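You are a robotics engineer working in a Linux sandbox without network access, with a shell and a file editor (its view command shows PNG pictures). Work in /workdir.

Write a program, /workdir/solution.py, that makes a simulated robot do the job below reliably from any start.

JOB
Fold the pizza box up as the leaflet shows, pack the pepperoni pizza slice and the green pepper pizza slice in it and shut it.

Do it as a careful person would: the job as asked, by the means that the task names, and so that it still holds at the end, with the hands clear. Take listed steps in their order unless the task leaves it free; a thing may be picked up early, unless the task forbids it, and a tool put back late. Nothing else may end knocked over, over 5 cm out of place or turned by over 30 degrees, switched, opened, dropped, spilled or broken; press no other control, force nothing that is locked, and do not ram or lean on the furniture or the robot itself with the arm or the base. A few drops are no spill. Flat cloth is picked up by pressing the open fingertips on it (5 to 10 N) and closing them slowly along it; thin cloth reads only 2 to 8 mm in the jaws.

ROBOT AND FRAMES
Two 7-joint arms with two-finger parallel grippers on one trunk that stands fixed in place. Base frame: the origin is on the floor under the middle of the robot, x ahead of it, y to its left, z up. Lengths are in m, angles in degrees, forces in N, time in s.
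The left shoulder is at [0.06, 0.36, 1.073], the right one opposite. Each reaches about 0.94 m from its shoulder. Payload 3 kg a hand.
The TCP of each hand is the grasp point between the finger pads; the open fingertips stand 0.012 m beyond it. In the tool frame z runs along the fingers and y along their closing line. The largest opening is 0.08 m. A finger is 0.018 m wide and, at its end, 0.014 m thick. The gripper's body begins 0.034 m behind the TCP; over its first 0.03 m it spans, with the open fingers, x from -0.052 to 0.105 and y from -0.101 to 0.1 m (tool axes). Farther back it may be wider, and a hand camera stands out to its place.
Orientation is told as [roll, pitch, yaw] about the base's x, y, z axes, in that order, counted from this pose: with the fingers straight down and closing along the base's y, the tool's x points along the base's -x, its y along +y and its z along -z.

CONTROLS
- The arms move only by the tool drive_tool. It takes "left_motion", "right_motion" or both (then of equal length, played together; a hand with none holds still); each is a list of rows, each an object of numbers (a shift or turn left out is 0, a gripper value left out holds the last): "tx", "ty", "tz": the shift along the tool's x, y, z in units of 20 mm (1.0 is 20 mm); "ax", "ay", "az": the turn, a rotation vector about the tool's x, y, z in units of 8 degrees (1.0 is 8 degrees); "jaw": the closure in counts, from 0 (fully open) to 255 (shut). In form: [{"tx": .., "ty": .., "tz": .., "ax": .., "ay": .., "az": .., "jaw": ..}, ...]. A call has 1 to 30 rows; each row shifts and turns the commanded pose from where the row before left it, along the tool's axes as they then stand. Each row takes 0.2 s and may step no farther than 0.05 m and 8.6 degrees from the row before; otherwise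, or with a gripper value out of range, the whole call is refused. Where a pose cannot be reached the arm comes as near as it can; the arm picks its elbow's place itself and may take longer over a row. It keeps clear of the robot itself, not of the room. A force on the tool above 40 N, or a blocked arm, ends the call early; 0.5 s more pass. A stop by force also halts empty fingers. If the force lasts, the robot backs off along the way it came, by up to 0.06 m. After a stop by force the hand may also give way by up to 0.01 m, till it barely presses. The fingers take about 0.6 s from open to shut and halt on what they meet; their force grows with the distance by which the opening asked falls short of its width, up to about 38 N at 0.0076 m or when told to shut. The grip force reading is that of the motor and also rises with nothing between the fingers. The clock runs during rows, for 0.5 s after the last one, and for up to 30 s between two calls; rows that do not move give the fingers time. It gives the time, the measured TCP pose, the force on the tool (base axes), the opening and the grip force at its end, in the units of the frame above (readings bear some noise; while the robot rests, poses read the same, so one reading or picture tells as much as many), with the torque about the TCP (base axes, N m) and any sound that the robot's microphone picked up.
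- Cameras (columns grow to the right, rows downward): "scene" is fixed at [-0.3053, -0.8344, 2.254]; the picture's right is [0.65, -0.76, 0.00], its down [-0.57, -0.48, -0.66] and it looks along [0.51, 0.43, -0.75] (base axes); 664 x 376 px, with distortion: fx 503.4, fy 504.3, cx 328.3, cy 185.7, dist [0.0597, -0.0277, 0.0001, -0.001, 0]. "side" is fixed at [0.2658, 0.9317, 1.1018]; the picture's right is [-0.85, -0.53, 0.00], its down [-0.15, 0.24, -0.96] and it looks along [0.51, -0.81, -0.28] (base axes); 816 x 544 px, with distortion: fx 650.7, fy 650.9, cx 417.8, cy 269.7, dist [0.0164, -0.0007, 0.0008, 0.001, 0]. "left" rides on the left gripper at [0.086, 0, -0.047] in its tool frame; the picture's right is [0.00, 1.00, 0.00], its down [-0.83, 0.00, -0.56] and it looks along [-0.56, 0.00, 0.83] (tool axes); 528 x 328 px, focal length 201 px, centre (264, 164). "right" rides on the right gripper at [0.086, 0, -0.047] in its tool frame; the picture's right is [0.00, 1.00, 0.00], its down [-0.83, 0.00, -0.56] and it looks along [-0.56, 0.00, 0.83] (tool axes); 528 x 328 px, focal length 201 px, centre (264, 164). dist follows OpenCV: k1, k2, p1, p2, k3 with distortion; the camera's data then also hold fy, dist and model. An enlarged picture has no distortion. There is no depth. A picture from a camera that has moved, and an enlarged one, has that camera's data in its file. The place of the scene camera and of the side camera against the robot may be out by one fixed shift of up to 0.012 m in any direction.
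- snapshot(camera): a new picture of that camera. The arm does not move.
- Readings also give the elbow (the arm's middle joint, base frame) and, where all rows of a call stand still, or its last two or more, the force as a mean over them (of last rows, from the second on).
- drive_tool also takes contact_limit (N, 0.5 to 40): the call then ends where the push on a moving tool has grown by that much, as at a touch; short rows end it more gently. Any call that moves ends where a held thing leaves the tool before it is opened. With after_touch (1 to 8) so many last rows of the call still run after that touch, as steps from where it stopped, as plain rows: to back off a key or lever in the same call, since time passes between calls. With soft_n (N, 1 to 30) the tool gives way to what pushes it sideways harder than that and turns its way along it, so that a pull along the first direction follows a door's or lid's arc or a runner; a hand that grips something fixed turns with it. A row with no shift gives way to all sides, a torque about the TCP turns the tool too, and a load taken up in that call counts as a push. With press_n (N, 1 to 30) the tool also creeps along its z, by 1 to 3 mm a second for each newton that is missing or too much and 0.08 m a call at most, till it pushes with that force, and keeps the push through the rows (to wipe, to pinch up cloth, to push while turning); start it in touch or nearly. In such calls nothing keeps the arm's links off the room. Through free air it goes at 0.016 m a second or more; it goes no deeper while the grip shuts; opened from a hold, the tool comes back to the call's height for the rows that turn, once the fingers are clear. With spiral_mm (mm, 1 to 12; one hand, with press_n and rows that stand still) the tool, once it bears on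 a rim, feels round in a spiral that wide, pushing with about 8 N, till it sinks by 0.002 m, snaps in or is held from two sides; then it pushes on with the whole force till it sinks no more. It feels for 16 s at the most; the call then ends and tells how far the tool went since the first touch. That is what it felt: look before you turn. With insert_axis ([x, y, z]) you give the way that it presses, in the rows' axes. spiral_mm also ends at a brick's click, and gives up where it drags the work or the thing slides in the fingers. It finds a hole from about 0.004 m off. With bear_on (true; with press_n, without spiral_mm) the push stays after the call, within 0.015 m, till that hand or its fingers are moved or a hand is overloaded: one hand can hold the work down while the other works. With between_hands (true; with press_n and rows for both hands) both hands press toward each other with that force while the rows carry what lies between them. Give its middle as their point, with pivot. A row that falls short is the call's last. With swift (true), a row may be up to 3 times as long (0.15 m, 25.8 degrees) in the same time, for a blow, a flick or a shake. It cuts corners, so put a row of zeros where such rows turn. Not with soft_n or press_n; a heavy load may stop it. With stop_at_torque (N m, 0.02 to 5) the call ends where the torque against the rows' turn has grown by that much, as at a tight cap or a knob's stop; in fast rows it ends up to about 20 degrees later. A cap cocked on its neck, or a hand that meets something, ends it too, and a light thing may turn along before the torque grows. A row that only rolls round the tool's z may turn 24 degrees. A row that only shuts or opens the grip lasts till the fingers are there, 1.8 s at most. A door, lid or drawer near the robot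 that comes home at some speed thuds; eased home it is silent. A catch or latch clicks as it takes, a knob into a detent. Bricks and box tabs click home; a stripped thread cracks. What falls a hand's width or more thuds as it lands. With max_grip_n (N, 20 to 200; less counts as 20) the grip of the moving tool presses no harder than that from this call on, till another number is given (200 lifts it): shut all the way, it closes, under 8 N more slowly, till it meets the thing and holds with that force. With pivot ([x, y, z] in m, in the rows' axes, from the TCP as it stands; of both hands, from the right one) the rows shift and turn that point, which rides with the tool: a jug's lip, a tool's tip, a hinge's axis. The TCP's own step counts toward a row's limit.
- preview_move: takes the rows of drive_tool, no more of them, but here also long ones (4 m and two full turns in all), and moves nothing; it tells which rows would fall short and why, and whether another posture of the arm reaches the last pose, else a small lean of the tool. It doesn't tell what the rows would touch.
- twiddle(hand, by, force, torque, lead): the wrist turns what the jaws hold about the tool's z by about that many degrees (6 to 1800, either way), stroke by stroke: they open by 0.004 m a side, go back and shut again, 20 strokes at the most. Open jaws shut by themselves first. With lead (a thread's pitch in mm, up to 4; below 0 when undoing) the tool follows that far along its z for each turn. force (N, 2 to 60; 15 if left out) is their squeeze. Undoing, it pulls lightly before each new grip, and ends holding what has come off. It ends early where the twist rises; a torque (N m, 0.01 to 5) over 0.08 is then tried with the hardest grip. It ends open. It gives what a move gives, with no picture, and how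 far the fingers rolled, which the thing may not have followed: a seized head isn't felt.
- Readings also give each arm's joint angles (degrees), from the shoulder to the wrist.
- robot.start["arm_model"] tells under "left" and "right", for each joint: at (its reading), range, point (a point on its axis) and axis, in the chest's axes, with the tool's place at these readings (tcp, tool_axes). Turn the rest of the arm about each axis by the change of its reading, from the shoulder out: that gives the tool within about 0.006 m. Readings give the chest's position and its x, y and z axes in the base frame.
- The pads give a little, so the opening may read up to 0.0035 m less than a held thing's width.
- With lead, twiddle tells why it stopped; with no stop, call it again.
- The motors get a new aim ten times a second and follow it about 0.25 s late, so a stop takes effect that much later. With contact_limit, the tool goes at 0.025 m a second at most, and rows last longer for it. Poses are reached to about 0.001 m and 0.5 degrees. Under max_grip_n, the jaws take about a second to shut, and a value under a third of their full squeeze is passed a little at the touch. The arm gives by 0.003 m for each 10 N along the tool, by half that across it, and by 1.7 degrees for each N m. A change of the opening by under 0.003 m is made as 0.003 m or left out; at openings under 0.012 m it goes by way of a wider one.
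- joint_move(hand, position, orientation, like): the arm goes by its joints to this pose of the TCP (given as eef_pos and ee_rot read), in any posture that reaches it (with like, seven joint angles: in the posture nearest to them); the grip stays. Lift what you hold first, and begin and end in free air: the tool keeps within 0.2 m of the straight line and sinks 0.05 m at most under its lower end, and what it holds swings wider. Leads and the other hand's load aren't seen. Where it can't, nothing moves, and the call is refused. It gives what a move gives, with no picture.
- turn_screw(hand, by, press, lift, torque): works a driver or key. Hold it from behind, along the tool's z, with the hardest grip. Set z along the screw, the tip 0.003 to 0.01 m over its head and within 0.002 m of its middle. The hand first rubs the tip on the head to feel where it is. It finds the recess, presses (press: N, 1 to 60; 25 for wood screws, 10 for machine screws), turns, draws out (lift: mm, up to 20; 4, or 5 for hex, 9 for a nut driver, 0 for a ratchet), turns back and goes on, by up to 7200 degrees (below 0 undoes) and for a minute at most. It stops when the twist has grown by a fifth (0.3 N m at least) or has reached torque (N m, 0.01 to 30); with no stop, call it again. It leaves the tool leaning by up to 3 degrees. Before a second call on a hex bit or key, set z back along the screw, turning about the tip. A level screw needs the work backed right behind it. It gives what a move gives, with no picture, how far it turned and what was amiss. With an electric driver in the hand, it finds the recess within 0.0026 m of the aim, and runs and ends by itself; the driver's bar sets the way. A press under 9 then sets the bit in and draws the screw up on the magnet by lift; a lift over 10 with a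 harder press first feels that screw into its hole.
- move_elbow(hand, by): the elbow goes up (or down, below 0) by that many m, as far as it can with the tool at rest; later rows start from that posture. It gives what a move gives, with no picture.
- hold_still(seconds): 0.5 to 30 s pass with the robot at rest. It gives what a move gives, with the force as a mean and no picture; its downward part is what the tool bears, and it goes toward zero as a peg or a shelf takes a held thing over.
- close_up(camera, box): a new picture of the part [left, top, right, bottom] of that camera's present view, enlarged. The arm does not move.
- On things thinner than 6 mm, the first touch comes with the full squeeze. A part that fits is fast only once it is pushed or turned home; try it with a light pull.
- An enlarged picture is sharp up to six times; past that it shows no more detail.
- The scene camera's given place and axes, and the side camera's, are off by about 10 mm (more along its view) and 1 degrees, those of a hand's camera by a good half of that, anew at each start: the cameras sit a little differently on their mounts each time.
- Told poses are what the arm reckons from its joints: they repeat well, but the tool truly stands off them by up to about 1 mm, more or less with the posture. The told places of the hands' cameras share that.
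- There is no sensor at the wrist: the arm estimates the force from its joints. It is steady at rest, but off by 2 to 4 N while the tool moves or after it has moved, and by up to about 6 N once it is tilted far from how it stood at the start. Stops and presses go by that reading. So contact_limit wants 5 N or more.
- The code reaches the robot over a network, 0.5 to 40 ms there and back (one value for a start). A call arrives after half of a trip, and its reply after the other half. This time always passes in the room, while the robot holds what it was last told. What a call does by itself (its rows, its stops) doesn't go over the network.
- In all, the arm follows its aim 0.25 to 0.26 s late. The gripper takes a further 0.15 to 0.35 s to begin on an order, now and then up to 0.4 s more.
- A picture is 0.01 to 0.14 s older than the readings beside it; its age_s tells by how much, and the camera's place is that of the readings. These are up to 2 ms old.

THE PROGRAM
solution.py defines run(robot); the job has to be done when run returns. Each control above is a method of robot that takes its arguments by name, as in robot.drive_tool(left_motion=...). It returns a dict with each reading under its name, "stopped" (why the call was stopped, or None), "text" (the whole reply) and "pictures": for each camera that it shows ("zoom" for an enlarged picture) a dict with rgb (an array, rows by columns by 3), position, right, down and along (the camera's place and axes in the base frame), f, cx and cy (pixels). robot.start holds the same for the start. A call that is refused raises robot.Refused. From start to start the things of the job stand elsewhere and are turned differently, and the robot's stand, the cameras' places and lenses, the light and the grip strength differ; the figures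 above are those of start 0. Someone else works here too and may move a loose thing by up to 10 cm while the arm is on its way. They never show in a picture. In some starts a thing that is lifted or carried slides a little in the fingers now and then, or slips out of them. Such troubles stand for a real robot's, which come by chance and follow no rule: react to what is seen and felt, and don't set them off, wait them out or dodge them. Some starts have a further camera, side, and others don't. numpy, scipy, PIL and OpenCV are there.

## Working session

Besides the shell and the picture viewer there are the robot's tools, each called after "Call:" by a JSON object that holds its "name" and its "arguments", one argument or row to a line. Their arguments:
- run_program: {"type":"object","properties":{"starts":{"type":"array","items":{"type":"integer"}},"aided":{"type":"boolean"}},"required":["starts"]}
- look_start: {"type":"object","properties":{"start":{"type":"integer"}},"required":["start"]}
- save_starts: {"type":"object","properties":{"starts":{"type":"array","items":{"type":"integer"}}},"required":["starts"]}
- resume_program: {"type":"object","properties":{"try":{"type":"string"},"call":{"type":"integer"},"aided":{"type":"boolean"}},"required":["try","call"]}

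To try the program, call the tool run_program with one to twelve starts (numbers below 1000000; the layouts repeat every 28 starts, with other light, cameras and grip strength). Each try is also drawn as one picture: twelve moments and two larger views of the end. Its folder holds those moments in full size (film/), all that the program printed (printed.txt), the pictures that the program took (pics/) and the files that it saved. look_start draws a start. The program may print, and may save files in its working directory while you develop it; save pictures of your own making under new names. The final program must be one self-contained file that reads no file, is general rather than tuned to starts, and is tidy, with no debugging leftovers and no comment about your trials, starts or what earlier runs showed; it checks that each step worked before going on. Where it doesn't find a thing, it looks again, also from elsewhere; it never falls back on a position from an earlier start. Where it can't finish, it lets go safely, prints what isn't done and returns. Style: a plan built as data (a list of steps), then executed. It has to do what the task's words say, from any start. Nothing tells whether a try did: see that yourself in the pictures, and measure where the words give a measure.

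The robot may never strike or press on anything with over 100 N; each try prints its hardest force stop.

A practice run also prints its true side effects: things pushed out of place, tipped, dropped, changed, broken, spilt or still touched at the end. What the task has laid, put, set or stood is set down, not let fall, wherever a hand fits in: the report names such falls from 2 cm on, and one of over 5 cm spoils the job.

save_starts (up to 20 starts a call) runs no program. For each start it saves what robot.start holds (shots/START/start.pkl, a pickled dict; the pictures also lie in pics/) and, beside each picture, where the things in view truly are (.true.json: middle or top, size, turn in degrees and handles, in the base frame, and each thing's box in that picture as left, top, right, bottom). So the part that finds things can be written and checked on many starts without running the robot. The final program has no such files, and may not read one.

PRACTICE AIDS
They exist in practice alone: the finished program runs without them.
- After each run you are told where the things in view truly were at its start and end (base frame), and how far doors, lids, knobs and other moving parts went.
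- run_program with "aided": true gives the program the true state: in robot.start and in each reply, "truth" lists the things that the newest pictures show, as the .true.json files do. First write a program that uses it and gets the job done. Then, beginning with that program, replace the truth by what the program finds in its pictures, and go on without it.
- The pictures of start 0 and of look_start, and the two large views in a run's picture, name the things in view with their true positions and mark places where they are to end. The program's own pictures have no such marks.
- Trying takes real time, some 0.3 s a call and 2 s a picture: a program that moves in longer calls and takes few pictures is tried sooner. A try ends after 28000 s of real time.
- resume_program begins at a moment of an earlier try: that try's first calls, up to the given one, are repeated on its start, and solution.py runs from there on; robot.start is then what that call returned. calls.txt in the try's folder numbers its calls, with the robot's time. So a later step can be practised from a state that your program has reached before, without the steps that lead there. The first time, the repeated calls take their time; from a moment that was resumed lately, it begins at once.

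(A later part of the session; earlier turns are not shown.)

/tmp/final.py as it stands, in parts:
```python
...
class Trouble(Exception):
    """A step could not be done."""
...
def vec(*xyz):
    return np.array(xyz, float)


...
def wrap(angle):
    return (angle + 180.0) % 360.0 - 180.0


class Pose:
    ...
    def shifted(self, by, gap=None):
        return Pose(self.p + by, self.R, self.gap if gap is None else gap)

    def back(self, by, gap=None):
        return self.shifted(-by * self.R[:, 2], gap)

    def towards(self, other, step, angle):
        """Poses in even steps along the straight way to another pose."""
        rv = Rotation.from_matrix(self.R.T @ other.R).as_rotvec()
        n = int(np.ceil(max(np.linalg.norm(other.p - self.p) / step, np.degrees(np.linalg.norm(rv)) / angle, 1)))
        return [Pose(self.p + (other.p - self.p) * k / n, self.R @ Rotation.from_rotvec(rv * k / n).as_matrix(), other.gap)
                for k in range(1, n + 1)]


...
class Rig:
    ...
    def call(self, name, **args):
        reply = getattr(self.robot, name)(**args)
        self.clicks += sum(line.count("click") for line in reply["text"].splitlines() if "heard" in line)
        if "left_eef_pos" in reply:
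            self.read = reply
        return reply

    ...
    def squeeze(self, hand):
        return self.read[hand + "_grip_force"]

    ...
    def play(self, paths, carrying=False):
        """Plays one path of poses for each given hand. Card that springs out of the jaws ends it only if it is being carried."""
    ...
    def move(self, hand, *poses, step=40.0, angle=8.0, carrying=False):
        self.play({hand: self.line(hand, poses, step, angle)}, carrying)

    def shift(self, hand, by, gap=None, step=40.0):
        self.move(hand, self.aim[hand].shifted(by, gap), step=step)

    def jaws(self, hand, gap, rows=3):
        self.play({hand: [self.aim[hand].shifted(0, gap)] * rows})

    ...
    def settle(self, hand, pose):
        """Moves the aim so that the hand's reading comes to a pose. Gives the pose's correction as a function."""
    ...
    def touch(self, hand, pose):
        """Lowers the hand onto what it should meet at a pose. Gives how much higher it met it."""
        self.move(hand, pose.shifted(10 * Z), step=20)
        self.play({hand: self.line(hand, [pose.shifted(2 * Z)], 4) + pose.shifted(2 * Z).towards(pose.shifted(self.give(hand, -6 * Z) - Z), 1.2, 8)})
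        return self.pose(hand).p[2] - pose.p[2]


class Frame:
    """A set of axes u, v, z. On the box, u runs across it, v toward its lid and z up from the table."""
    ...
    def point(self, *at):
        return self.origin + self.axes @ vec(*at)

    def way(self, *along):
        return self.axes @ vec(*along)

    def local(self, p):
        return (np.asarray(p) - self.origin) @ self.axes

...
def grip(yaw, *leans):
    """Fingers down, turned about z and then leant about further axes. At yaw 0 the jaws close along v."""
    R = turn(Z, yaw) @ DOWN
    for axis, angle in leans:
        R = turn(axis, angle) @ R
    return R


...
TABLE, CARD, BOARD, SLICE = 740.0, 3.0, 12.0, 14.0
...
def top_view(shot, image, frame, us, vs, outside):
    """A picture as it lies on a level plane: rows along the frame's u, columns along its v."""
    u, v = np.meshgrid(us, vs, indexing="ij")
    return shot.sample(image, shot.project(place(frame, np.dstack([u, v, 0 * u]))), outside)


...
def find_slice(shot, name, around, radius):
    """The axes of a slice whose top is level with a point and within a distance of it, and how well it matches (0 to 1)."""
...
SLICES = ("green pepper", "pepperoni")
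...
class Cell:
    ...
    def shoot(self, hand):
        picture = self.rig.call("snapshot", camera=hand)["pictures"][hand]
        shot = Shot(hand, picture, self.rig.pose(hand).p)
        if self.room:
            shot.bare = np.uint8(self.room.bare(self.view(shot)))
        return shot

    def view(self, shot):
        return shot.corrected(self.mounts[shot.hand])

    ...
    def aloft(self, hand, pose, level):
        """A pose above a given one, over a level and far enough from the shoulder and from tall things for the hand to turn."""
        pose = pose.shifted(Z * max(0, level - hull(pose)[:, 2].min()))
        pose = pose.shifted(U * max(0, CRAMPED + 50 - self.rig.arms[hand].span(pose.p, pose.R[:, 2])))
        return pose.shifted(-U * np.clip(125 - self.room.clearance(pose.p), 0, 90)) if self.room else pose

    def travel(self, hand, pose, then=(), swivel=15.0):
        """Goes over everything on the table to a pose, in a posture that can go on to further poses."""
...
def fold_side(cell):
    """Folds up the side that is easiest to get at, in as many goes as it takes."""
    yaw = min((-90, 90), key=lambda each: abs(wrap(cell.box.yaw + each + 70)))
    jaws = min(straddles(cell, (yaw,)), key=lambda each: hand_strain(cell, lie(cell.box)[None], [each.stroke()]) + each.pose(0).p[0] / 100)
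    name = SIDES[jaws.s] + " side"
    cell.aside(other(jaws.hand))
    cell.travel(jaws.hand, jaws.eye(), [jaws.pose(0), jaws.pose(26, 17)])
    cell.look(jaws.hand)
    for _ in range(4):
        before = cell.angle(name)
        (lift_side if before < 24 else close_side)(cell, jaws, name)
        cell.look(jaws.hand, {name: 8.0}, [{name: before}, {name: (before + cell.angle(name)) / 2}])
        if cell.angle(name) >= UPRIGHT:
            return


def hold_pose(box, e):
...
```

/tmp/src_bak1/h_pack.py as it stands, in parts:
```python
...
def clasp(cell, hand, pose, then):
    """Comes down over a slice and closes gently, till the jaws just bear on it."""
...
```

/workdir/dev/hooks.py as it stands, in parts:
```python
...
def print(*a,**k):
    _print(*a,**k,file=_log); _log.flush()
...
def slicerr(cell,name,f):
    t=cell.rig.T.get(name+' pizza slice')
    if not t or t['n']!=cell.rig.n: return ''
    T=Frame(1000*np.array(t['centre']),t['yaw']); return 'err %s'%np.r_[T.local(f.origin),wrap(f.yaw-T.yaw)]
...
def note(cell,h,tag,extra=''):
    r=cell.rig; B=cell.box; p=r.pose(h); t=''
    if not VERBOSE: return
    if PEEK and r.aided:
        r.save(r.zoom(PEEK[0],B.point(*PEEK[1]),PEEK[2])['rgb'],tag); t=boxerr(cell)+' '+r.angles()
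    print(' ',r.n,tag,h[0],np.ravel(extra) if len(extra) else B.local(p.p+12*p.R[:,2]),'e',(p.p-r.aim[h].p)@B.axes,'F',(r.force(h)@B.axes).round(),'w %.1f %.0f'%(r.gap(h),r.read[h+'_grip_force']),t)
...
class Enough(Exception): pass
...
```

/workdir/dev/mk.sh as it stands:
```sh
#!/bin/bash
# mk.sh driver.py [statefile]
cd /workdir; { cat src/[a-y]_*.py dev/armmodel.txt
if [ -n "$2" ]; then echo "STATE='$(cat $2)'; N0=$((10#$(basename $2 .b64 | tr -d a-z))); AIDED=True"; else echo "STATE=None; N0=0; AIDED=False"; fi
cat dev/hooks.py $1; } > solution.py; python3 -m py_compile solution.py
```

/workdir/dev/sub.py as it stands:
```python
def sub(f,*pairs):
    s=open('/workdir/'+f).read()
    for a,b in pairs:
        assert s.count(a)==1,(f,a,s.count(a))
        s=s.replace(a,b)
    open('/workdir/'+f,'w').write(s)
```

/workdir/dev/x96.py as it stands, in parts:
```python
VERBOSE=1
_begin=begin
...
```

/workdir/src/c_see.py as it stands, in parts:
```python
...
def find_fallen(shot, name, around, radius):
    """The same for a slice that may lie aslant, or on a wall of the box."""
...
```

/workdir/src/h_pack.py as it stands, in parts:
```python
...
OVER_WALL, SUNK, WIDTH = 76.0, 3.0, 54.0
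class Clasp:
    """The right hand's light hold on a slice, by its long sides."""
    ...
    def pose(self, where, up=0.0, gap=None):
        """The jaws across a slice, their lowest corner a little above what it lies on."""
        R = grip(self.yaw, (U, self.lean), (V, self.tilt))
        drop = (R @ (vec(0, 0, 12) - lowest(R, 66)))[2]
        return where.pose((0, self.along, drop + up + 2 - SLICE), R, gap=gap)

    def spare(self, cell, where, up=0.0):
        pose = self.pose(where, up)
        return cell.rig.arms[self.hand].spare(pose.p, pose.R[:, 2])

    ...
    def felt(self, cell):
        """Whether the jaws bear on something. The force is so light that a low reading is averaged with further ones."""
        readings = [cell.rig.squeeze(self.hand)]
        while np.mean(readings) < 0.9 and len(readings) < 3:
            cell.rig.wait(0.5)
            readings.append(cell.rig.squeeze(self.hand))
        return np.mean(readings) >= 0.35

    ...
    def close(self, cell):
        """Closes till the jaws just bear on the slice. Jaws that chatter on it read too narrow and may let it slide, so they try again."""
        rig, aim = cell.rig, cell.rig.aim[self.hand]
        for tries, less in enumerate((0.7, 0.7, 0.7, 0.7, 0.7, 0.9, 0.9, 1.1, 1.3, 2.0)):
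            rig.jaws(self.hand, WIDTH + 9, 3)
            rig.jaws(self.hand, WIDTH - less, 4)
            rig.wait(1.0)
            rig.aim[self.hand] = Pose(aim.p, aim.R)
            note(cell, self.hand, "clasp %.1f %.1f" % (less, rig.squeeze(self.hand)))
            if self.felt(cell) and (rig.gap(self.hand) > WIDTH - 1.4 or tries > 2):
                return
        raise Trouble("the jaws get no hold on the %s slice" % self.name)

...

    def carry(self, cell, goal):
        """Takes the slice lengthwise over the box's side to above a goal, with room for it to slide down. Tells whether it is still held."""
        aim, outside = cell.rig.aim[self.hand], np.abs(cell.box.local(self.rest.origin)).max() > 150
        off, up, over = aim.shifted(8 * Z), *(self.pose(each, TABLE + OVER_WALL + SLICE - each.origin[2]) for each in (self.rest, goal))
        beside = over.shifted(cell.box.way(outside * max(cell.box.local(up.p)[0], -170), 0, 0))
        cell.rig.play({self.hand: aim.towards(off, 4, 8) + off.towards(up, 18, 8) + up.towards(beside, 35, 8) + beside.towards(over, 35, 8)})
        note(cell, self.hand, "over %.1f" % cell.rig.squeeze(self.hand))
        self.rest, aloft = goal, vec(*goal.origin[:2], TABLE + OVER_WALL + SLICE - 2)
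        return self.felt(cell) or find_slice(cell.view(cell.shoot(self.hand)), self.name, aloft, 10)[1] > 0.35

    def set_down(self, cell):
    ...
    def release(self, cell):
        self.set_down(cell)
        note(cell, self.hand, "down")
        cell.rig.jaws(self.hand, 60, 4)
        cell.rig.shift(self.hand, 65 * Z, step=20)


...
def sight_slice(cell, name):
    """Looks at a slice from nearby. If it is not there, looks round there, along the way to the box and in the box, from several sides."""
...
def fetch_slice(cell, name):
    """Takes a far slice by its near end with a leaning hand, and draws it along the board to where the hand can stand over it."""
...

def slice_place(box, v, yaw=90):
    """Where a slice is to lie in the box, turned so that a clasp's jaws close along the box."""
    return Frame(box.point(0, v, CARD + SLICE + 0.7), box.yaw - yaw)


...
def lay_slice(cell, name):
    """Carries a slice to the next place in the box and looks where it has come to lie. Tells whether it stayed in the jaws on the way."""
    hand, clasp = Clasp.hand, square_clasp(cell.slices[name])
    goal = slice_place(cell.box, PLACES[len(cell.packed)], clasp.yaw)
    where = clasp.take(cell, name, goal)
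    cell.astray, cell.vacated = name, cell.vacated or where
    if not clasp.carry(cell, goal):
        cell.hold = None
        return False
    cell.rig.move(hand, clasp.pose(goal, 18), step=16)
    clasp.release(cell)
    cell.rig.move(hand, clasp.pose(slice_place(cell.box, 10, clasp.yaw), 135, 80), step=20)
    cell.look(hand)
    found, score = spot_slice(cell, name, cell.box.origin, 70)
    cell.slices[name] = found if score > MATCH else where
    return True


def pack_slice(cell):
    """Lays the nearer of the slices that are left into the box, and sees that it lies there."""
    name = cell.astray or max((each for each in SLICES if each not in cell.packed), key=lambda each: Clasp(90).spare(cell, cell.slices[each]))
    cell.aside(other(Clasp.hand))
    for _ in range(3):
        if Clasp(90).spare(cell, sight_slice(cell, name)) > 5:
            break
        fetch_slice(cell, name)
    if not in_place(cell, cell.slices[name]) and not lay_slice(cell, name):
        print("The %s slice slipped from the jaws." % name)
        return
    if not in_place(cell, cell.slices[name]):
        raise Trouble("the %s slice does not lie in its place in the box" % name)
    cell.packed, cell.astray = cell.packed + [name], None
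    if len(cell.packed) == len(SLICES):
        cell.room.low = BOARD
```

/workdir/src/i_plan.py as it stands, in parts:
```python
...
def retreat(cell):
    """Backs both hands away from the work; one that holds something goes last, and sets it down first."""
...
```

```bash
cd /workdir; rm -rf /tmp/src_bak10; cp -r src /tmp/src_bak10; grep -n "touch(" src/*.py; cat dev/sub.py; cat dev/final.py
cat > dev/e48.py <<'E'
exec(open('/workdir/dev/sub.py').read())
sub('src/h_pack.py',
('''        rig, aim = cell.rig, cell.rig.aim[self.hand]
        for tries, less in enumerate((0.7, 0.7, 0.7, 0.7, 0.7, 0.9, 0.9, 1.1, 1.3, 2.0)):
''','''        rig, aim, less = cell.rig, cell.rig.aim[self.hand], 0.7
        for tries in range(10):
'''),
('''            if self.felt(cell) and (rig.gap(self.hand) > WIDTH - 1.4 or tries > 2):
                return
''','''            if not self.felt(cell):
                less += 0.15
            elif rig.gap(self.hand) > WIDTH - 1.4 or tries > 2:
                return
'''),
('''    def carry(self, cell, goal):
        """Takes the slice lengthwise over the box's side to above a goal, with room for it to slide down. Tells whether it is still held."""
        aim, outside = cell.rig.aim[self.hand], np.abs(cell.box.local(self.rest.origin)).max() > 150
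        off, up, over = aim.shifted(8 * Z), *(self.pose(each, TABLE + OVER_WALL + SLICE - each.origin[2]) for each in (self.rest, goal))
        beside = over.shifted(cell.box.way(outside * max(cell.box.local(up.p)[0], -170), 0, 0))
        cell.rig.play({self.hand: aim.towards(off, 4, 8) + off.towards(up, 18, 8) + up.towards(beside, 35, 8) + beside.towards(over, 35, 8)})
        note(cell, self.hand, "over %.1f" % cell.rig.squeeze(self.hand))
        self.rest, aloft = goal, vec(*goal.origin[:2], TABLE + OVER_WALL + SLICE - 2)
        return self.felt(cell) or find_slice(cell.view(cell.shoot(self.hand)), self.name, aloft, 10)[1] > 0.35
''','''    def aloft(self, where):
        """Above a place, high enough to pass the box's walls even if the slice slides down."""
        return self.pose(where, TABLE + OVER_WALL + SLICE - where.origin[2])

    def sunk(self, cell):
        """How far the slice has slid down in the jaws, by the hand's camera; None if it is gone."""
        shot, tcp = cell.view(cell.shoot(self.hand)), cell.rig.pose(self.hand).p
        scores = {depth: find_slice(shot, self.name, tcp - depth * Z, 10)[1] for depth in range(0, 13, 3)}
        depth = max(scores, key=scores.get)
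        print("SUNK", depth, np.round(100 * np.array(list(scores.values()))), "%.1f/%.1f" % (cell.rig.gap(self.hand), cell.rig.squeeze(self.hand)), slicerr(cell, self.name, Frame(tcp, 0)))
        return depth if scores[depth] > 0.35 or self.felt(cell) else None

    def lift(self, cell):
        """Lifts the slice straight up. Tells whether it sits well in the jaws; if it has slid, it is put back."""
        aim = cell.rig.aim[self.hand]
        off = aim.shifted(8 * Z)
        cell.rig.play({self.hand: aim.towards(off, 4, 8) + off.towards(self.aloft(self.rest), 18, 8)})
        sunk = self.sunk(cell)
        if sunk is not None and sunk > 6:
            self.release(cell)
        return sunk is not None and sunk <= 6

    def carry(self, cell, goal):
        """Takes the lifted slice lengthwise over the box's side to above a goal. Tells whether it is still held."""
        outside, over = np.abs(cell.box.local(self.rest.origin)).max() > 150, self.aloft(goal)
        beside = over.shifted(cell.box.way(outside * max(cell.box.local(self.rest.origin)[0], -170), 0, 0))
        cell.rig.move(self.hand, beside, over, step=35)
        note(cell, self.hand, "over %.1f" % cell.rig.squeeze(self.hand))
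        self.rest = goal
        return self.felt(cell) or self.sunk(cell) is not None
'''),
('''def slice_place(box''','''def free_slice(cell, name):
    """If a slipped slice lies against the board or on its edge, pushes it clear with fingertips that skim the board. Tells whether it did."""
    rig, hand = cell.rig, Clasp.hand
    shot = cell.view(cell.shoot(hand))
    lying = find_fallen(shot, name, cell.slices[name].origin, 20)[0]
    flat = Frame((*lying.origin[:2], TABLE), lying.yaw)
    taken, side = max((np.mean(top_view(shot, shot.tone, flat, s * np.arange(37, 54), np.arange(-14, 15), 0) > 0.3), s) for s in (1, -1))
    down = lying.origin[2] - WIDTH / 2 * abs(lying.axes[2, 0]) < TABLE + SLICE + 4.5
    print("HEMMED", "%.2f" % taken, side, "%.1f" % (lying.origin[2] - WIDTH / 2 * abs(lying.axes[2, 0]) - TABLE), np.degrees(np.arcsin(lying.axes[2, :2])), slicerr(cell, name, lying))
    if taken < 0.1 or not down or np.abs(cell.box.local(flat.origin)).max() < 95:
        return False
    R = grip(min((0, 180), key=lambda yaw: abs(wrap(flat.yaw + yaw - 40))))
    things = [(cell.box, (110, 115))] + [(cell.slices[each], (42, 78)) for each in SLICES if each != name]
    for along, gap in ((20, 50), (0, 20), (-25, 10), (45, 10)):
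        start = flat.pose((46 * side, along, BOARD), R, gap=gap)
        tips = [flat.point(46 * side, along + s * (gap / 2 + 7), 0) for s in (1, -1)]
        if all((np.abs(frame.local(tips)[:, :2]) > size).any(axis=1).all() for frame, size in things):
            cell.travel(hand, start.shifted(60 * Z), [start])
            start = start.shifted((rig.touch(hand, start) + 0.5) * Z)
            rig.move(hand, rig.settle(hand, start)(start.shifted(flat.way(-60 * side, 0, 0))), step=5)
            note(cell, hand, "shoved", flat.local(rig.pose(hand).p) - 12 * Z)
            rig.move(hand, rig.aim[hand].shifted(flat.way(5 * side, 0, 40)), step=15)
            cell.slices[name] = Frame(flat.point(-45 * side, 0, SLICE), flat.yaw)
            return True
    raise Trouble("there is no room for the fingers beside the %s slice" % name)


def slice_place(box'''),
('''    if not clasp.carry(cell, goal):
''','''    if not (clasp.lift(cell) and clasp.carry(cell, goal)):
'''),
('''    for _ in range(3):
        if Clasp(90).spare(cell, sight_slice(cell, name)) > 5:
            break
        fetch_slice(cell, name)
''','''    for _ in range(4):
        where = sight_slice(cell, name)
        if cell.astray and free_slice(cell, name):
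            continue
        if Clasp(90).spare(cell, where) > 5:
            break
        fetch_slice(cell, name)
'''))
E
python3 dev/e48.py
cat > dev/y02.py <<'E'
# lays the slice next to the board (offset across, along, turn), then lets the program recover
DROPS=[(80,0,0),(68,0,0),(56,0,0),(90,20,8),(75,-20,-15),(62,10,25),None]
_begin=begin
GOES=30
def begin(cell,step):
    global VERBOSE
    VERBOSE=0
    if 'other' in step.words: raise Enough()
_carry=Clasp.carry
def carry(s,cell,goal):
    d=DROPS.pop(0) if DROPS else None
    if not d: return _carry(s,cell,goal)
    rig=cell.rig; t=rig.T['serving board']; B=Frame(1000*np.array(t['centre']),t['yaw'])
    side=np.sign(B.local(cell.box.origin)[0]); v=B.local(cell.vacated.origin)[1]
    yaw=min((B.yaw,B.yaw+180),key=lambda y:abs(wrap(y-s.rest.yaw)))
    goal=Frame((*B.point(side*d[0],v+d[1]*np.sign(v),0)[:2],TABLE+BOARD+SLICE),yaw+d[2])
    rig.move('right',s.aloft(goal),s.pose(goal,6),step=20)
    rig.jaws('right',66,4); rig.shift('right',60*Z); rig.call('snapshot',camera='right')
    t=rig.T[s.name+' pizza slice']; cell.slices[s.name]=goal
    print('DROP',d,B.local(1000*np.array(t['centre'])),t['tilt'],'board',B.origin,B.yaw)
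    return False
Clasp.carry=carry
E
dev/mk.sh dev/y02.py runs/123_start1042/state427.b64
```

```text
src/a_base.py:253:    def touch(self, hand, pose):
src/e_side.py:38:        rise = rig.touch(hand, self.pose(-1.1).shifted(5 * nudge * out))
src/f_tray.py:39:    rise = rig.touch(holder, hold_pose(cell.box, -e))
def sub(f,*pairs):
    s=open('/workdir/'+f).read()
    for a,b in pairs:
        assert s.count(a)==1,(f,a,s.count(a))
        s=s.replace(a,b)
    open('/workdir/'+f,'w').write(s)
"""Builds solution.py from src without the development lines."""
import ast,glob,re,sys
src=''.join(open(f).read() for f in sorted(glob.glob('/workdir/src/[a-y]_*.py')))
out=[l for l in src.split('\n') if not re.match(r'\s*(for hand in HANDS: )?(note|begin)\(',l) and not re.search(r'print\("[A-Z]{4,}"',l)]
text=open('/workdir/dev/head.txt').read()+'\n'.join(out)
ast.parse(text)
open(sys.argv[1] if len(sys.argv)>1 else '/workdir/solution.py','w').write(text)
print(len(text.split('\n')),'lines; longest',max(map(len,text.split('\n'))))
```

Call:
{"name": "resume_program", "arguments": {
  "try": "123_start1042",
  "call": 427,
  "aided": true
}}

```text
start 1042: the program ran to its end; ended at 2631 s after 838 calls; force stops 1, the hardest at 43 N; side effects: none; picture: runs/126_start1042/film.png
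truly, at the start (base frame, m): pizza box middle [0.691, 0.119, 0.741], turned 36.0 degrees; pepperoni pizza slice middle [0.704, -0.26, 0.761], turned -46.0 degrees; pizza box inside top [0.69, 0.121, 0.743], turned 36.0 degrees; green pepper pizza slice middle [0.825, -0.156, 0.761], turned -51.0 degrees; pizza box lid middle [0.551, 0.31, 0.741], turned to -0.0 degrees (shut 90.0, open 0.0); pizza box left lid wing middle [0.464, 0.25, 0.741], turned to 0.0 degrees (shut 90.0, open 0.0); pizza box back wall middle [0.619, 0.217, 0.741], turned to -0.0 degrees (shut 90.0, open 0.0); pizza box left back ear middle [0.526, 0.148, 0.741], turned to 0.0 degrees (shut 90.0, open 0.0); pizza box lid flap middle [0.486, 0.4, 0.741], turned to 0.0 degrees (shut 90.0, open 0.0); pizza box right lid wing middle [0.635, 0.375, 0.741], turned to 0.0 degrees (shut 90.0, open 0.0); pizza box right back ear middle [0.713, 0.285, 0.741], turned to 0.0 degrees (shut 90.0, open 0.0); pizza box left side middle [0.597, 0.051, 0.741], turned to 0.0 degrees (shut 90.0, open 0.0); pizza box left front ear middle [0.669, -0.048, 0.741], turned to -0.0 degrees (shut 90.0, open 0.0); pizza box right side middle [0.784, 0.188, 0.741], turned to 0.0 degrees (shut 90.0, open 0.0); serving board middle [0.764, -0.208, 0.746], turned -49.0 degrees
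truly, at the end (base frame, m): pizza box middle [0.637, 0.102, 0.741], turned 85.0 degrees; pepperoni pizza slice middle [0.542, -0.01, 0.749], turned -95.0 degrees; pizza box inside top [0.635, 0.102, 0.743], turned 85.0 degrees; green pepper pizza slice middle [0.722, -0.07, 0.761], turned -81.0 degrees; pizza box right lid wing middle [0.439, 0.216, 0.834], turned to 57.4 degrees (shut 90.0, open 0.0); pizza box lid flap middle [0.351, 0.126, 0.888], turned to 65.3 degrees (shut 90.0, open 0.0)
truly, parts that move: pizza box lid turns from 90 (shut) to 0 (open) degrees: -0 at the start, -3.1 to 5.5 on the way, -1.6 at the end; pizza box left lid wing turns from 90 (shut) to 0 (open) degrees: 0 at the start, -0.2 to 98.6 on the way, 57.1 at the end; pizza box back wall turns from 90 (shut) to 0 (open) degrees: -0 at the start, -0.4 to 90.5 on the way, 34.6 at the end; pizza box left back ear turns from 90 (shut) to 0 (open) degrees: 0 at the start, -12.1 to 143 on the way, 87 at the end; pizza box lid flap turns from 90 (shut) to 0 (open) degrees: 0 at the start, -0.7 to 112.3 on the way, 65.3 at the end; pizza box right lid wing turns from 90 (shut) to 0 (open) degrees: 0 at the start, 0 to 99.3 on the way, 57.4 at the end; pizza box right back ear turns from 90 (shut) to 0 (open) degrees: 0 at the start, -8.9 to 144.9 on the way, 86.1 at the end; pizza box left side turns from 90 (shut) to 0 (open) degrees: 0 at the start, 0 to 140.3 on the way, 91.1 at the end
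```

```bash
cd /workdir; grep -v "^FALLEN\|^PLACED" runs/126_start1042/log.txt | cut -c1-150
```

```text
SLICE pepperoni [ 704.9 -259.   766. ] -45.000000000000036 0.82 err [-0.1  1.4  5.   1. ]
SLICE pepperoni [ 704.4 -256.1  766. ] -45.000000000000036 0.76 err [-2.5  3.   5.   1. ]
SUNK 0 [56. 49. 43. 41. 36.] 53.3/1.7 err [-0.5  3.7  6.3 45. ]
DROP (80, 0, 0) [-80.2 -80.    3. ] 0 board [ 764. -208.  746.] -49.00000000000001
The pepperoni slice slipped from the jaws.
SLICE pepperoni [ 651.9 -198.1  754. ] -48.000000000000036 0.82 err [-0.8  1.9  5.   1. ]
HEMMED 1.00 1 12.9 [-0.7 -0.4] err [-1.1  0.4  4.2  0.1]
SLICE pepperoni [ 617.  -160.5  754. ] -48.000000000000036 0.83 err [-0.4  0.4  5.  -0. ]
HEMMED 0.35 1 13.7 [-0.1 -0.9] err [-1.3 -0.6  4.8 -0.2]
SLICE pepperoni [ 582.4 -121.8  754. ] -48.000000000000036 0.82 err [-0.6  1.2  5.  -0. ]
HEMMED 0.00 1 14.3 [ 0.3 -1.2] err [-1.2 -0.4  5.4  0.3]
SLICE pepperoni [ 582.5 -119.6  754. ] -48.000000000000036 0.76 err [-2.1  2.7  5.  -0. ]
SUNK 0 [54. 46. 41. 38. 36.] 53.6/2.5 err [ 0.5  3.2  5.6 48. ]
STOP 495 drive_tool stopped in row 6 (right hand): the held thing left the tool; [(array([-4., -1., -0.]), 53.6)]
DROP (68, 0, 0) [-71.  -62.9  10. ] 15 board [ 732. -185.  746.] -59.99999999999999
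The pepperoni slice slipped from the jaws.
SLICE pepperoni [ 640.  -152.6  766. ] -58.5 0.76 err [-3.  -0.6 10.   1.5]
HEMMED 1.00 1 14.3 [17.2 -1.9] err [-2.  -0.9  6.3  0.8]
SLICE pepperoni [ 615.1 -106.4  754. ] -61.49999999999999 0.82 err [-1.4  0.8  5.   0.5]
HEMMED 1.00 1 13.3 [ 1.2 -1.1] err [-1.  -0.   4.9  0.5]
SLICE pepperoni [592.3 -61.1 754. ] -61.49999999999999 0.82 err [-1.5  1.1  5.  -0.5]
HEMMED 0.38 1 14.2 [ 0.1 -1.1] err [-0.6 -0.7  5.2 -0.1]
SLICE pepperoni [567.6 -17.4 754. ] -61.49999999999999 0.82 err [-2.   1.8  5.  -0.5]
HEMMED 0.32 1 13.5 [ 1.  -1.1] err [-1.4 -0.1  5.  -0.3]
SLICE pepperoni [542.9  29.3 757. ] -63.00000000000003 0.77 err [-2.1  0.9  8.   1. ]
STOP 558 drive_tool stopped in row 4 (right hand): the force on the tool passed  [(array([-3., -2., -1.]), 66.0)]
Could not pack one slice: stopped in row 4 (right hand): the force on the tool passed its limit at 43 N (the readings are from after the stop); the co
LOOK 566 l [601. 185.  96.] moved 118.6 err [ 1.4 -2.   0.4] [94 13] bwall=35 flap=66 fwall=89 innerwall=100 Lbear=86 Lfear=90 Lside=90 Lwing=58 lid=-
SLIDE [600.8 185.3  96. ] -> [613.9 156.9  92.4] [626.9 128.4  88.7] [640. 100.  85.] left -1 -90
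LOOK 569 l [602. 185.  96.] moved 1.6 err [ 0.7 -3.   0.2] [91  7] bwall=35 flap=66 fwall=89 innerwall=100 Lbear=86 Lfear=90 Lside=90 Lwing=58 lid=-3 
LOST 581 left [27 58] bwall=35 fwall=90 innerwall=97 Lbear=87 Lfear=90 Lside=91 lid=-2 Rbear=86 Rfear=90 Rside=90 walltop=82
Could not pack one slice: the box is not where it was.
LOST 590 left [92 46] bwall=35 fwall=90 innerwall=97 Lbear=87 Lside=91 lid=-2 flap=65 Rbear=86 Rfear=90 Rwing=57 Rside=90 walltop=82
LOST 596 left [93 48] bwall=35 fwall=90 innerwall=97 Lbear=87 Lside=91 lid=-2 flap=65 Rbear=86 Rfear=90 Rwing=57 Rside=90 walltop=82
LOST 602 left [82 45] bwall=35 fwall=90 innerwall=97 Lbear=87 Lside=91 lid=-2 flap=65 Rbear=86 Rfear=90 Rwing=57 Rside=90 walltop=82
LOST 609 left [95 47] bwall=35 fwall=90 innerwall=97 Lbear=87 Lside=91 lid=-2 flap=65 Rbear=86 Rfear=90 Rwing=57 Rside=90 walltop=82
Could not pack one slice: the box is not where it was.
LOST 617 left [81 46] bwall=35 fwall=90 innerwall=97 Lbear=87 Lside=91 lid=-2 flap=65 Rbear=86 Rfear=90 Rwing=57 Rside=90 walltop=82
LOST 623 left [82 47] bwall=35 fwall=90 innerwall=97 Lbear=87 Lside=91 lid=-2 flap=65 Rbear=86 Rfear=90 Rwing=57 Rside=90 walltop=82
LOST 629 left [89 48] bwall=35 fwall=90 innerwall=97 Lbear=87 Lside=91 lid=-2 flap=65 Rbear=86 Rfear=90 Rwing=57 Rside=90 walltop=82
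LOST 636 left [89 47] bwall=35 fwall=90 innerwall=97 Lbear=87 Lside=91 lid=-2 flap=65 Rbear=86 Rfear=90 Rwing=57 Rside=90 walltop=82
Could not pack one slice: the box is not where it was.
LOST 644 left [85 47] bwall=35 fwall=90 innerwall=97 Lbear=87 Lside=91 lid=-2 flap=65 Rbear=86 Rfear=90 Rwing=57 Rside=90 walltop=82
LOST 650 left [87 46] bwall=35 fwall=90 innerwall=97 Lbear=87 Lside=91 lid=-2 flap=65 Rbear=86 Rfear=90 Rwing=57 Rside=90 walltop=82
LOST 656 left [87 46] bwall=35 fwall=90 innerwall=97 Lbear=87 Lside=91 lid=-2 flap=65 Rbear=86 Rfear=90 Rwing=57 Rside=90 walltop=82
LOST 663 left [86 46] bwall=35 fwall=90 innerwall=97 Lbear=87 Lside=91 lid=-2 flap=65 Rbear=86 Rfear=90 Rwing=57 Rside=90 walltop=82
Could not pack one slice: the box is not where it was.
LOST 671 left [81 47] bwall=35 fwall=90 innerwall=97 Lbear=87 Lside=91 lid=-2 flap=65 Rbear=86 Rfear=90 Rwing=57 Rside=90 walltop=82
LOST 677 left [94 46] bwall=35 fwall=90 innerwall=97 Lbear=87 Lside=91 lid=-2 flap=65 Rbear=86 Rfear=90 Rwing=57 Rside=90 walltop=82
LOST 683 left [87 48] bwall=35 fwall=90 innerwall=97 Lbear=87 Lside=91 lid=-2 flap=65 Rbear=86 Rfear=90 Rwing=57 Rside=90 walltop=82
LOST 690 left [80 47] bwall=35 fwall=90 innerwall=97 Lbear=87 Lside=91 lid=-2 flap=65 Rbear=86 Rfear=90 Rwing=57 Rside=90 walltop=82
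Could not pack one slice: the box is not where it was.
LOST 698 left [94 46] bwall=35 fwall=90 innerwall=97 Lbear=87 Lside=91 lid=-2 flap=65 Rbear=86 Rfear=90 Rwing=57 Rside=90 walltop=82
LOST 704 left [83 46] bwall=35 fwall=90 innerwall=97 Lbear=87 Lside=91 lid=-2 flap=65 Rbear=86 Rfear=90 Rwing=57 Rside=90 walltop=82
LOST 710 left [91 48] bwall=35 fwall=90 innerwall=97 Lbear=87 Lside=91 lid=-2 flap=65 Rbear=86 Rfear=90 Rwing=57 Rside=90 walltop=82
LOST 717 left [90 47] bwall=35 fwall=90 innerwall=97 Lbear=87 Lside=91 lid=-2 flap=65 Rbear=86 Rfear=90 Rwing=57 Rside=90 walltop=82
Could not pack one slice: the box is not where it was.
LOST 725 left [88 47] bwall=35 fwall=90 innerwall=97 Lbear=87 Lside=91 lid=-2 flap=65 Rbear=86 Rfear=90 Rwing=57 Rside=90 walltop=82
LOST 731 left [81 47] bwall=35 fwall=90 innerwall=97 Lbear=87 Lside=91 lid=-2 flap=65 Rbear=86 Rfear=90 Rwing=57 Rside=90 walltop=82
LOST 737 left [97 47] bwall=35 fwall=90 innerwall=97 Lbear=87 Lside=91 lid=-2 flap=65 Rbear=86 Rfear=90 Rwing=57 Rside=90 walltop=82
LOST 744 left [88 46] bwall=35 fwall=90 innerwall=97 Lbear=87 Lside=91 lid=-2 flap=65 Rbear=86 Rfear=90 Rwing=57 Rside=90 walltop=82
Could not pack one slice: the box is not where it was.
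LOST 752 left [95 48] bwall=35 fwall=90 innerwall=97 Lbear=87 Lside=91 lid=-2 flap=65 Rbear=86 Rfear=90 Rwing=57 Rside=90 walltop=82
LOST 758 left [92 47] bwall=35 fwall=90 innerwall=97 Lbear=87 Lside=91 lid=-2 flap=65 Rbear=86 Rfear=90 Rwing=57 Rside=90 walltop=82
LOST 764 left [94 49] bwall=35 fwall=90 innerwall=97 Lbear=87 Lside=91 lid=-2 flap=65 Rbear=86 Rfear=90 Rwing=57 Rside=90 walltop=82
LOST 771 left [86 46] bwall=35 fwall=90 innerwall=97 Lbear=87 Lside=91 lid=-2 flap=65 Rbear=86 Rfear=90 Rwing=57 Rside=90 walltop=82
Could not pack one slice: the box is not where it was.
LOST 779 left [83 47] bwall=35 fwall=90 innerwall=97 Lbear=87 Lside=91 lid=-2 flap=65 Rbear=86 Rfear=90 Rwing=57 Rside=90 walltop=82
LOST 785 left [82 48] bwall=35 fwall=90 innerwall=97 Lbear=87 Lside=91 lid=-2 flap=65 Rbear=86 Rfear=90 Rwing=57 Rside=90 walltop=82
LOST 791 left [95 46] bwall=35 fwall=90 innerwall=97 Lbear=87 Lside=91 lid=-2 flap=65 Rbear=86 Rfear=90 Rwing=57 Rside=90 walltop=82
LOST 798 left [82 47] bwall=35 fwall=90 innerwall=97 Lbear=87 Lside=91 lid=-2 flap=65 Rbear=86 Rfear=90 Rwing=57 Rside=90 walltop=82
Could not pack one slice: the box is not where it was.
LOST 806 left [92 47] bwall=35 fwall=90 innerwall=97 Lbear=87 Lside=91 lid=-2 flap=65 Rbear=86 Rfear=90 Rwing=57 Rside=90 walltop=82
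LOST 812 left [96 46] bwall=35 fwall=90 innerwall=97 Lbear=87 Lside=91 lid=-2 flap=65 Rbear=86 Rfear=90 Rwing=57 Rside=90 walltop=82
LOST 818 left [89 48] bwall=35 fwall=90 innerwall=97 Lbear=87 Lside=91 lid=-2 flap=65 Rbear=86 Rfear=90 Rwing=57 Rside=90 walltop=82
LOST 825 left [81 46] bwall=35 fwall=90 innerwall=97 Lbear=87 Lside=91 lid=-2 flap=65 Rbear=86 Rfear=90 Rwing=57 Rside=90 walltop=82
Could not pack one slice: the box is not where it was.
LOST 833 left [86 46] bwall=35 fwall=90 innerwall=97 Lbear=87 Lside=91 lid=-2 flap=65 Rbear=86 Rfear=90 Rwing=57 Rside=90 walltop=82
LOST 839 left [82 46] bwall=35 fwall=90 innerwall=97 Lbear=87 Lside=91 lid=-2 flap=65 Rbear=86 Rfear=90 Rwing=57 Rside=90 walltop=82
LOST 845 left [87 47] bwall=35 fwall=90 innerwall=97 Lbear=87 Lside=91 lid=-2 flap=65 Rbear=86 Rfear=90 Rwing=57 Rside=90 walltop=82
LOST 852 left [87 47] bwall=35 fwall=90 innerwall=97 Lbear=87 Lside=91 lid=-2 flap=65 Rbear=86 Rfear=90 Rwing=57 Rside=90 walltop=82
Could not pack one slice: the box is not where it was.
LOST 860 left [84 47] bwall=35 fwall=90 innerwall=97 Lbear=87 Lside=91 lid=-2 flap=65 Rbear=86 Rfear=90 Rwing=57 Rside=90 walltop=82
LOST 866 left [92 46] bwall=35 fwall=90 innerwall=97 Lbear=87 Lside=91 lid=-2 flap=65 Rbear=86 Rfear=90 Rwing=57 Rside=90 walltop=82
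LOST 872 left [89 48] bwall=35 fwall=90 innerwall=97 Lbear=87 Lside=91 lid=-2 flap=65 Rbear=86 Rfear=90 Rwing=57 Rside=90 walltop=82
LOST 879 left [93 46] bwall=35 fwall=90 innerwall=97 Lbear=87 Lside=91 lid=-2 flap=65 Rbear=86 Rfear=90 Rwing=57 Rside=90 walltop=82
Could not pack one slice: the box is not where it was.
LOST 887 left [95 46] bwall=35 fwall=90 innerwall=97 Lbear=87 Lside=91 lid=-2 flap=65 Rbear=86 Rfear=90 Rwing=57 Rside=90 walltop=82
LOST 893 left [84 48] bwall=35 fwall=90 innerwall=97 Lbear=87 Lside=91 lid=-2 flap=65 Rbear=86 Rfear=90 Rwing=57 Rside=90 walltop=82
LOST 899 left [84 47] bwall=35 fwall=90 innerwall=97 Lbear=87 Lside=91 lid=-2 flap=65 Rbear=86 Rfear=90 Rwing=57 Rside=90 walltop=82
LOST 906 left [96 46] bwall=35 fwall=90 innerwall=97 Lbear=87 Lside=91 lid=-2 flap=65 Rbear=86 Rfear=90 Rwing=57 Rside=90 walltop=82
Could not pack one slice: the box is not where it was.
LOST 914 left [93 46] bwall=35 fwall=90 innerwall=97 Lbear=87 Lside=91 lid=-2 flap=65 Rbear=86 Rfear=90 Rwing=57 Rside=90 walltop=82
LOST 920 left [91 47] bwall=35 fwall=90 innerwall=97 Lbear=87 Lside=91 lid=-2 flap=65 Rbear=86 Rfear=90 Rwing=57 Rside=90 walltop=82
LOST 926 left [85 48] bwall=35 fwall=90 innerwall=97 Lbear=87 Lside=91 lid=-2 flap=65 Rbear=86 Rfear=90 Rwing=57 Rside=90 walltop=82
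LOST 933 left [96 46] bwall=35 fwall=90 innerwall=97 Lbear=87 Lside=91 lid=-2 flap=65 Rbear=86 Rfear=90 Rwing=57 Rside=90 walltop=82
Could not pack one slice: the box is not where it was.
LOST 941 left [93 47] bwall=35 fwall=90 innerwall=97 Lbear=87 Lside=91 lid=-2 flap=65 Rbear=86 Rfear=90 Rwing=57 Rside=90 walltop=82
LOST 947 left [86 47] bwall=35 fwall=90 innerwall=97 Lbear=87 Lside=91 lid=-2 flap=65 Rbear=86 Rfear=90 Rwing=57 Rside=90 walltop=82
LOST 953 left [95 46] bwall=35 fwall=90 innerwall=97 Lbear=87 Lside=91 lid=-2 flap=65 Rbear=86 Rfear=90 Rwing=57 Rside=90 walltop=82
LOST 960 left [85 46] bwall=35 fwall=90 innerwall=97 Lbear=87 Lside=91 lid=-2 flap=65 Rbear=86 Rfear=90 Rwing=57 Rside=90 walltop=82
Could not pack one slice: the box is not where it was.
LOST 968 left [89 48] bwall=35 fwall=90 innerwall=97 Lbear=87 Lside=91 lid=-2 flap=65 Rbear=86 Rfear=90 Rwing=57 Rside=90 walltop=82
LOST 974 left [94 47] bwall=35 fwall=90 innerwall=97 Lbear=87 Lside=91 lid=-2 flap=65 Rbear=86 Rfear=90 Rwing=57 Rside=90 walltop=82
LOST 980 left [85 47] bwall=35 fwall=90 innerwall=97 Lbear=87 Lside=91 lid=-2 flap=65 Rbear=86 Rfear=90 Rwing=57 Rside=90 walltop=82
LOST 987 left [93 46] bwall=35 fwall=90 innerwall=97 Lbear=87 Lside=91 lid=-2 flap=65 Rbear=86 Rfear=90 Rwing=57 Rside=90 walltop=82
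Could not pack one slice: the box is not where it was.
LOST 995 left [86 47] bwall=35 fwall=90 innerwall=97 Lbear=87 Lside=91 lid=-2 flap=65 Rbear=86 Rfear=90 Rwing=57 Rside=90 walltop=82
LOST 1001 left [99 47] bwall=35 fwall=90 innerwall=97 Lbear=87 Lside=91 lid=-2 flap=65 Rbear=86 Rfear=90 Rwing=57 Rside=90 walltop=82
LOST 1007 left [81 47] bwall=35 fwall=90 innerwall=97 Lbear=87 Lside=91 lid=-2 flap=65 Rbear=86 Rfear=90 Rwing=57 Rside=90 walltop=82
LOST 1014 left [93 46] bwall=35 fwall=90 innerwall=97 Lbear=87 Lside=91 lid=-2 flap=65 Rbear=86 Rfear=90 Rwing=57 Rside=90 walltop=82
Could not pack one slice: the box is not where it was.
LOST 1022 left [89 46] bwall=35 fwall=90 innerwall=97 Lbear=87 Lside=91 lid=-2 flap=65 Rbear=86 Rfear=90 Rwing=57 Rside=90 walltop=82
LOST 1028 left [93 47] bwall=35 fwall=90 innerwall=97 Lbear=87 Lside=91 lid=-2 flap=65 Rbear=86 Rfear=90 Rwing=57 Rside=90 walltop=82
LOST 1034 left [86 46] bwall=35 fwall=90 innerwall=97 Lbear=87 Lside=91 lid=-2 flap=65 Rbear=86 Rfear=90 Rwing=57 Rside=90 walltop=82
LOST 1041 left [91 46] bwall=35 fwall=90 innerwall=97 Lbear=87 Lside=91 lid=-2 flap=65 Rbear=86 Rfear=90 Rwing=57 Rside=90 walltop=82
Could not pack one slice: the box is not where it was.
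LOST 1049 left [88 47] bwall=35 fwall=90 innerwall=97 Lbear=87 Lside=91 lid=-2 flap=65 Rbear=86 Rfear=90 Rwing=57 Rside=90 walltop=82
LOST 1055 left [86 47] bwall=35 fwall=90 innerwall=97 Lbear=87 Lside=91 lid=-2 flap=65 Rbear=86 Rfear=90 Rwing=57 Rside=90 walltop=82
LOST 1061 left [93 46] bwall=35 fwall=90 innerwall=97 Lbear=87 Lside=91 lid=-2 flap=65 Rbear=86 Rfear=90 Rwing=57 Rside=90 walltop=82
LOST 1068 left [90 48] bwall=35 fwall=90 innerwall=97 Lbear=87 Lside=91 lid=-2 flap=65 Rbear=86 Rfear=90 Rwing=57 Rside=90 walltop=82
Could not pack one slice: the box is not where it was.
LOST 1076 left [86 47] bwall=35 fwall=90 innerwall=97 Lbear=87 Lside=91 lid=-2 flap=65 Rbear=86 Rfear=90 Rwing=57 Rside=90 walltop=82
LOST 1082 left [95 48] bwall=35 fwall=90 innerwall=97 Lbear=87 Lside=91 lid=-2 flap=65 Rbear=86 Rfear=90 Rwing=57 Rside=90 walltop=82
LOST 1088 left [86 46] bwall=35 fwall=90 innerwall=97 Lbear=87 Lside=91 lid=-2 flap=65 Rbear=86 Rfear=90 Rwing=57 Rside=90 walltop=82
LOST 1095 left [85 47] bwall=35 fwall=90 innerwall=97 Lbear=87 Lside=91 lid=-2 flap=65 Rbear=86 Rfear=90 Rwing=57 Rside=90 walltop=82
Could not pack one slice: the box is not where it was.
LOST 1103 left [96 47] bwall=35 fwall=90 innerwall=97 Lbear=87 Lside=91 lid=-2 flap=65 Rbear=86 Rfear=90 Rwing=57 Rside=90 walltop=82
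LOST 1109 left [81 47] bwall=35 fwall=90 innerwall=97 Lbear=87 Lside=91 lid=-2 flap=65 Rbear=86 Rfear=90 Rwing=57 Rside=90 walltop=82
LOST 1115 left [88 46] bwall=35 fwall=90 innerwall=97 Lbear=87 Lside=91 lid=-2 flap=65 Rbear=86 Rfear=90 Rwing=57 Rside=90 walltop=82
LOST 1122 left [94 47] bwall=35 fwall=90 innerwall=97 Lbear=87 Lside=91 lid=-2 flap=65 Rbear=86 Rfear=90 Rwing=57 Rside=90 walltop=82
Could not pack one slice: the box is not where it was.
LOST 1130 left [91 46] bwall=35 fwall=90 innerwall=97 Lbear=87 Lside=91 lid=-2 flap=65 Rbear=86 Rfear=90 Rwing=57 Rside=90 walltop=82
LOST 1136 left [82 47] bwall=35 fwall=90 innerwall=97 Lbear=87 Lside=91 lid=-2 flap=65 Rbear=86 Rfear=90 Rwing=57 Rside=90 walltop=82
LOST 1142 left [89 47] bwall=35 fwall=90 innerwall=97 Lbear=87 Lside=91 lid=-2 flap=65 Rbear=86 Rfear=90 Rwing=57 Rside=90 walltop=82
LOST 1149 left [98 46] bwall=35 fwall=90 innerwall=97 Lbear=87 Lside=91 lid=-2 flap=65 Rbear=86 Rfear=90 Rwing=57 Rside=90 walltop=82
Could not pack one slice: the box is not where it was.
LOST 1157 left [90 47] bwall=35 fwall=90 innerwall=97 Lbear=87 Lside=91 lid=-2 flap=65 Rbear=86 Rfear=90 Rwing=57 Rside=90 walltop=82
LOST 1163 left [94 46] bwall=35 fwall=90 innerwall=97 Lbear=87 Lside=91 lid=-2 flap=65 Rbear=86 Rfear=90 Rwing=57 Rside=90 walltop=82
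LOST 1169 left [88 47] bwall=35 fwall=90 innerwall=97 Lbear=87 Lside=91 lid=-2 flap=65 Rbear=86 Rfear=90 Rwing=57 Rside=90 walltop=82
LOST 1176 left [93 48] bwall=35 fwall=90 innerwall=97 Lbear=87 Lside=91 lid=-2 flap=65 Rbear=86 Rfear=90 Rwing=57 Rside=90 walltop=82
Could not pack one slice: the box is not where it was.
LOST 1184 left [86 48] bwall=35 fwall=90 innerwall=97 Lbear=87 Lside=91 lid=-2 flap=65 Rbear=86 Rfear=90 Rwing=57 Rside=90 walltop=82
LOST 1190 left [95 46] bwall=35 fwall=90 innerwall=97 Lbear=87 Lside=91 lid=-2 flap=65 Rbear=86 Rfear=90 Rwing=57 Rside=90 walltop=82
LOST 1196 left [90 47] bwall=35 fwall=90 innerwall=97 Lbear=87 Lside=91 lid=-2 flap=65 Rbear=86 Rfear=90 Rwing=57 Rside=90 walltop=82
LOST 1203 left [94 47] bwall=35 fwall=90 innerwall=97 Lbear=87 Lside=91 lid=-2 flap=65 Rbear=86 Rfear=90 Rwing=57 Rside=90 walltop=82
Could not pack one slice: the box is not where it was.
LOST 1211 left [83 46] bwall=35 fwall=90 innerwall=97 Lbear=87 Lside=91 lid=-2 flap=65 Rbear=86 Rfear=90 Rwing=57 Rside=90 walltop=82
LOST 1217 left [97 46] bwall=35 fwall=90 innerwall=97 Lbear=87 Lside=91 lid=-2 flap=65 Rbear=86 Rfear=90 Rwing=57 Rside=90 walltop=82
LOST 1223 left [88 46] bwall=35 fwall=90 innerwall=97 Lbear=87 Lside=91 lid=-2 flap=65 Rbear=86 Rfear=90 Rwing=57 Rside=90 walltop=82
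LOST 1230 left [87 47] bwall=35 fwall=90 innerwall=97 Lbear=87 Lside=91 lid=-2 flap=65 Rbear=86 Rfear=90 Rwing=57 Rside=90 walltop=82
Could not pack one slice: the box is not where it was.
LOST 1238 left [94 46] bwall=35 fwall=90 innerwall=97 Lbear=87 Lside=91 lid=-2 flap=65 Rbear=86 Rfear=90 Rwing=57 Rside=90 walltop=82
LOST 1244 left [95 47] bwall=35 fwall=90 innerwall=97 Lbear=87 Lside=91 lid=-2 flap=65 Rbear=86 Rfear=90 Rwing=57 Rside=90 walltop=82
LOST 1250 left [88 46] bwall=35 fwall=90 innerwall=97 Lbear=87 Lside=91 lid=-2 flap=65 Rbear=86 Rfear=90 Rwing=57 Rside=90 walltop=82
LOST 1257 left [96 46] bwall=35 fwall=90 innerwall=97 Lbear=87 Lside=91 lid=-2 flap=65 Rbear=86 Rfear=90 Rwing=57 Rside=90 walltop=82
Could not pack one slice: the box is not where it was.
Not done: pack one slice; pack the other slice; swing the lid over with its wings inside; shut the lid with its flap inside.
TIMES 1095 381 {'drive_tool': 148, 'ndrive_tool': 239, 'joint_move': 451, 'njoint_move': 322, 'snapshot': 125, 'nsnapshot': 275, 'hold_still': 2, 'nho
```

```bash
cd /workdir; cat > dev/e49.py <<'E'
exec(open('/workdir/dev/sub.py').read())
sub('src/h_pack.py',
('''            start = start.shifted((rig.touch(hand, start) + 0.5) * Z)
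            rig.move(hand, rig.settle(hand, start)(start.shifted(flat.way(-60 * side, 0, 0))), step=5)
''','''            rig.move(hand, start.shifted(10 * Z), step=20)
            corrected = rig.settle(hand, start.shifted(9 * Z))
            start = corrected(start.shifted((rig.touch(hand, start) + 0.7) * Z))
            note(cell, hand, "touched", flat.local(rig.pose(hand).p) - 12 * Z)
            rig.move(hand, start, start, start, start.shifted(flat.way(-50 * side, 0, 0)), step=5)
'''),
('flat.point(-45 * side, 0, SLICE)','flat.point(-40 * side, 0, SLICE)'))
E
python3 dev/e49.py
python3 - <<'E'
s=open('/workdir/dev/y02.py').read()
s=s.replace("GOES=30","GOES=9\ndef retreat(cell): raise Enough()").replace("VERBOSE=0","VERBOSE=1").replace("DROPS=[(80,0,0),(68,0,0),(56,0,0),(90,20,8),(75,-20,-15),(62,10,25),None]","DROPS=[(80,0,0),(68,0,0),(56,0,0),(90,20,8),(75,20,-15),None]")
open('/workdir/dev/y02.py','w').write(s)
E
dev/mk.sh dev/y02.py runs/123_start1042/state427.b64
```

```text
(no output)
```

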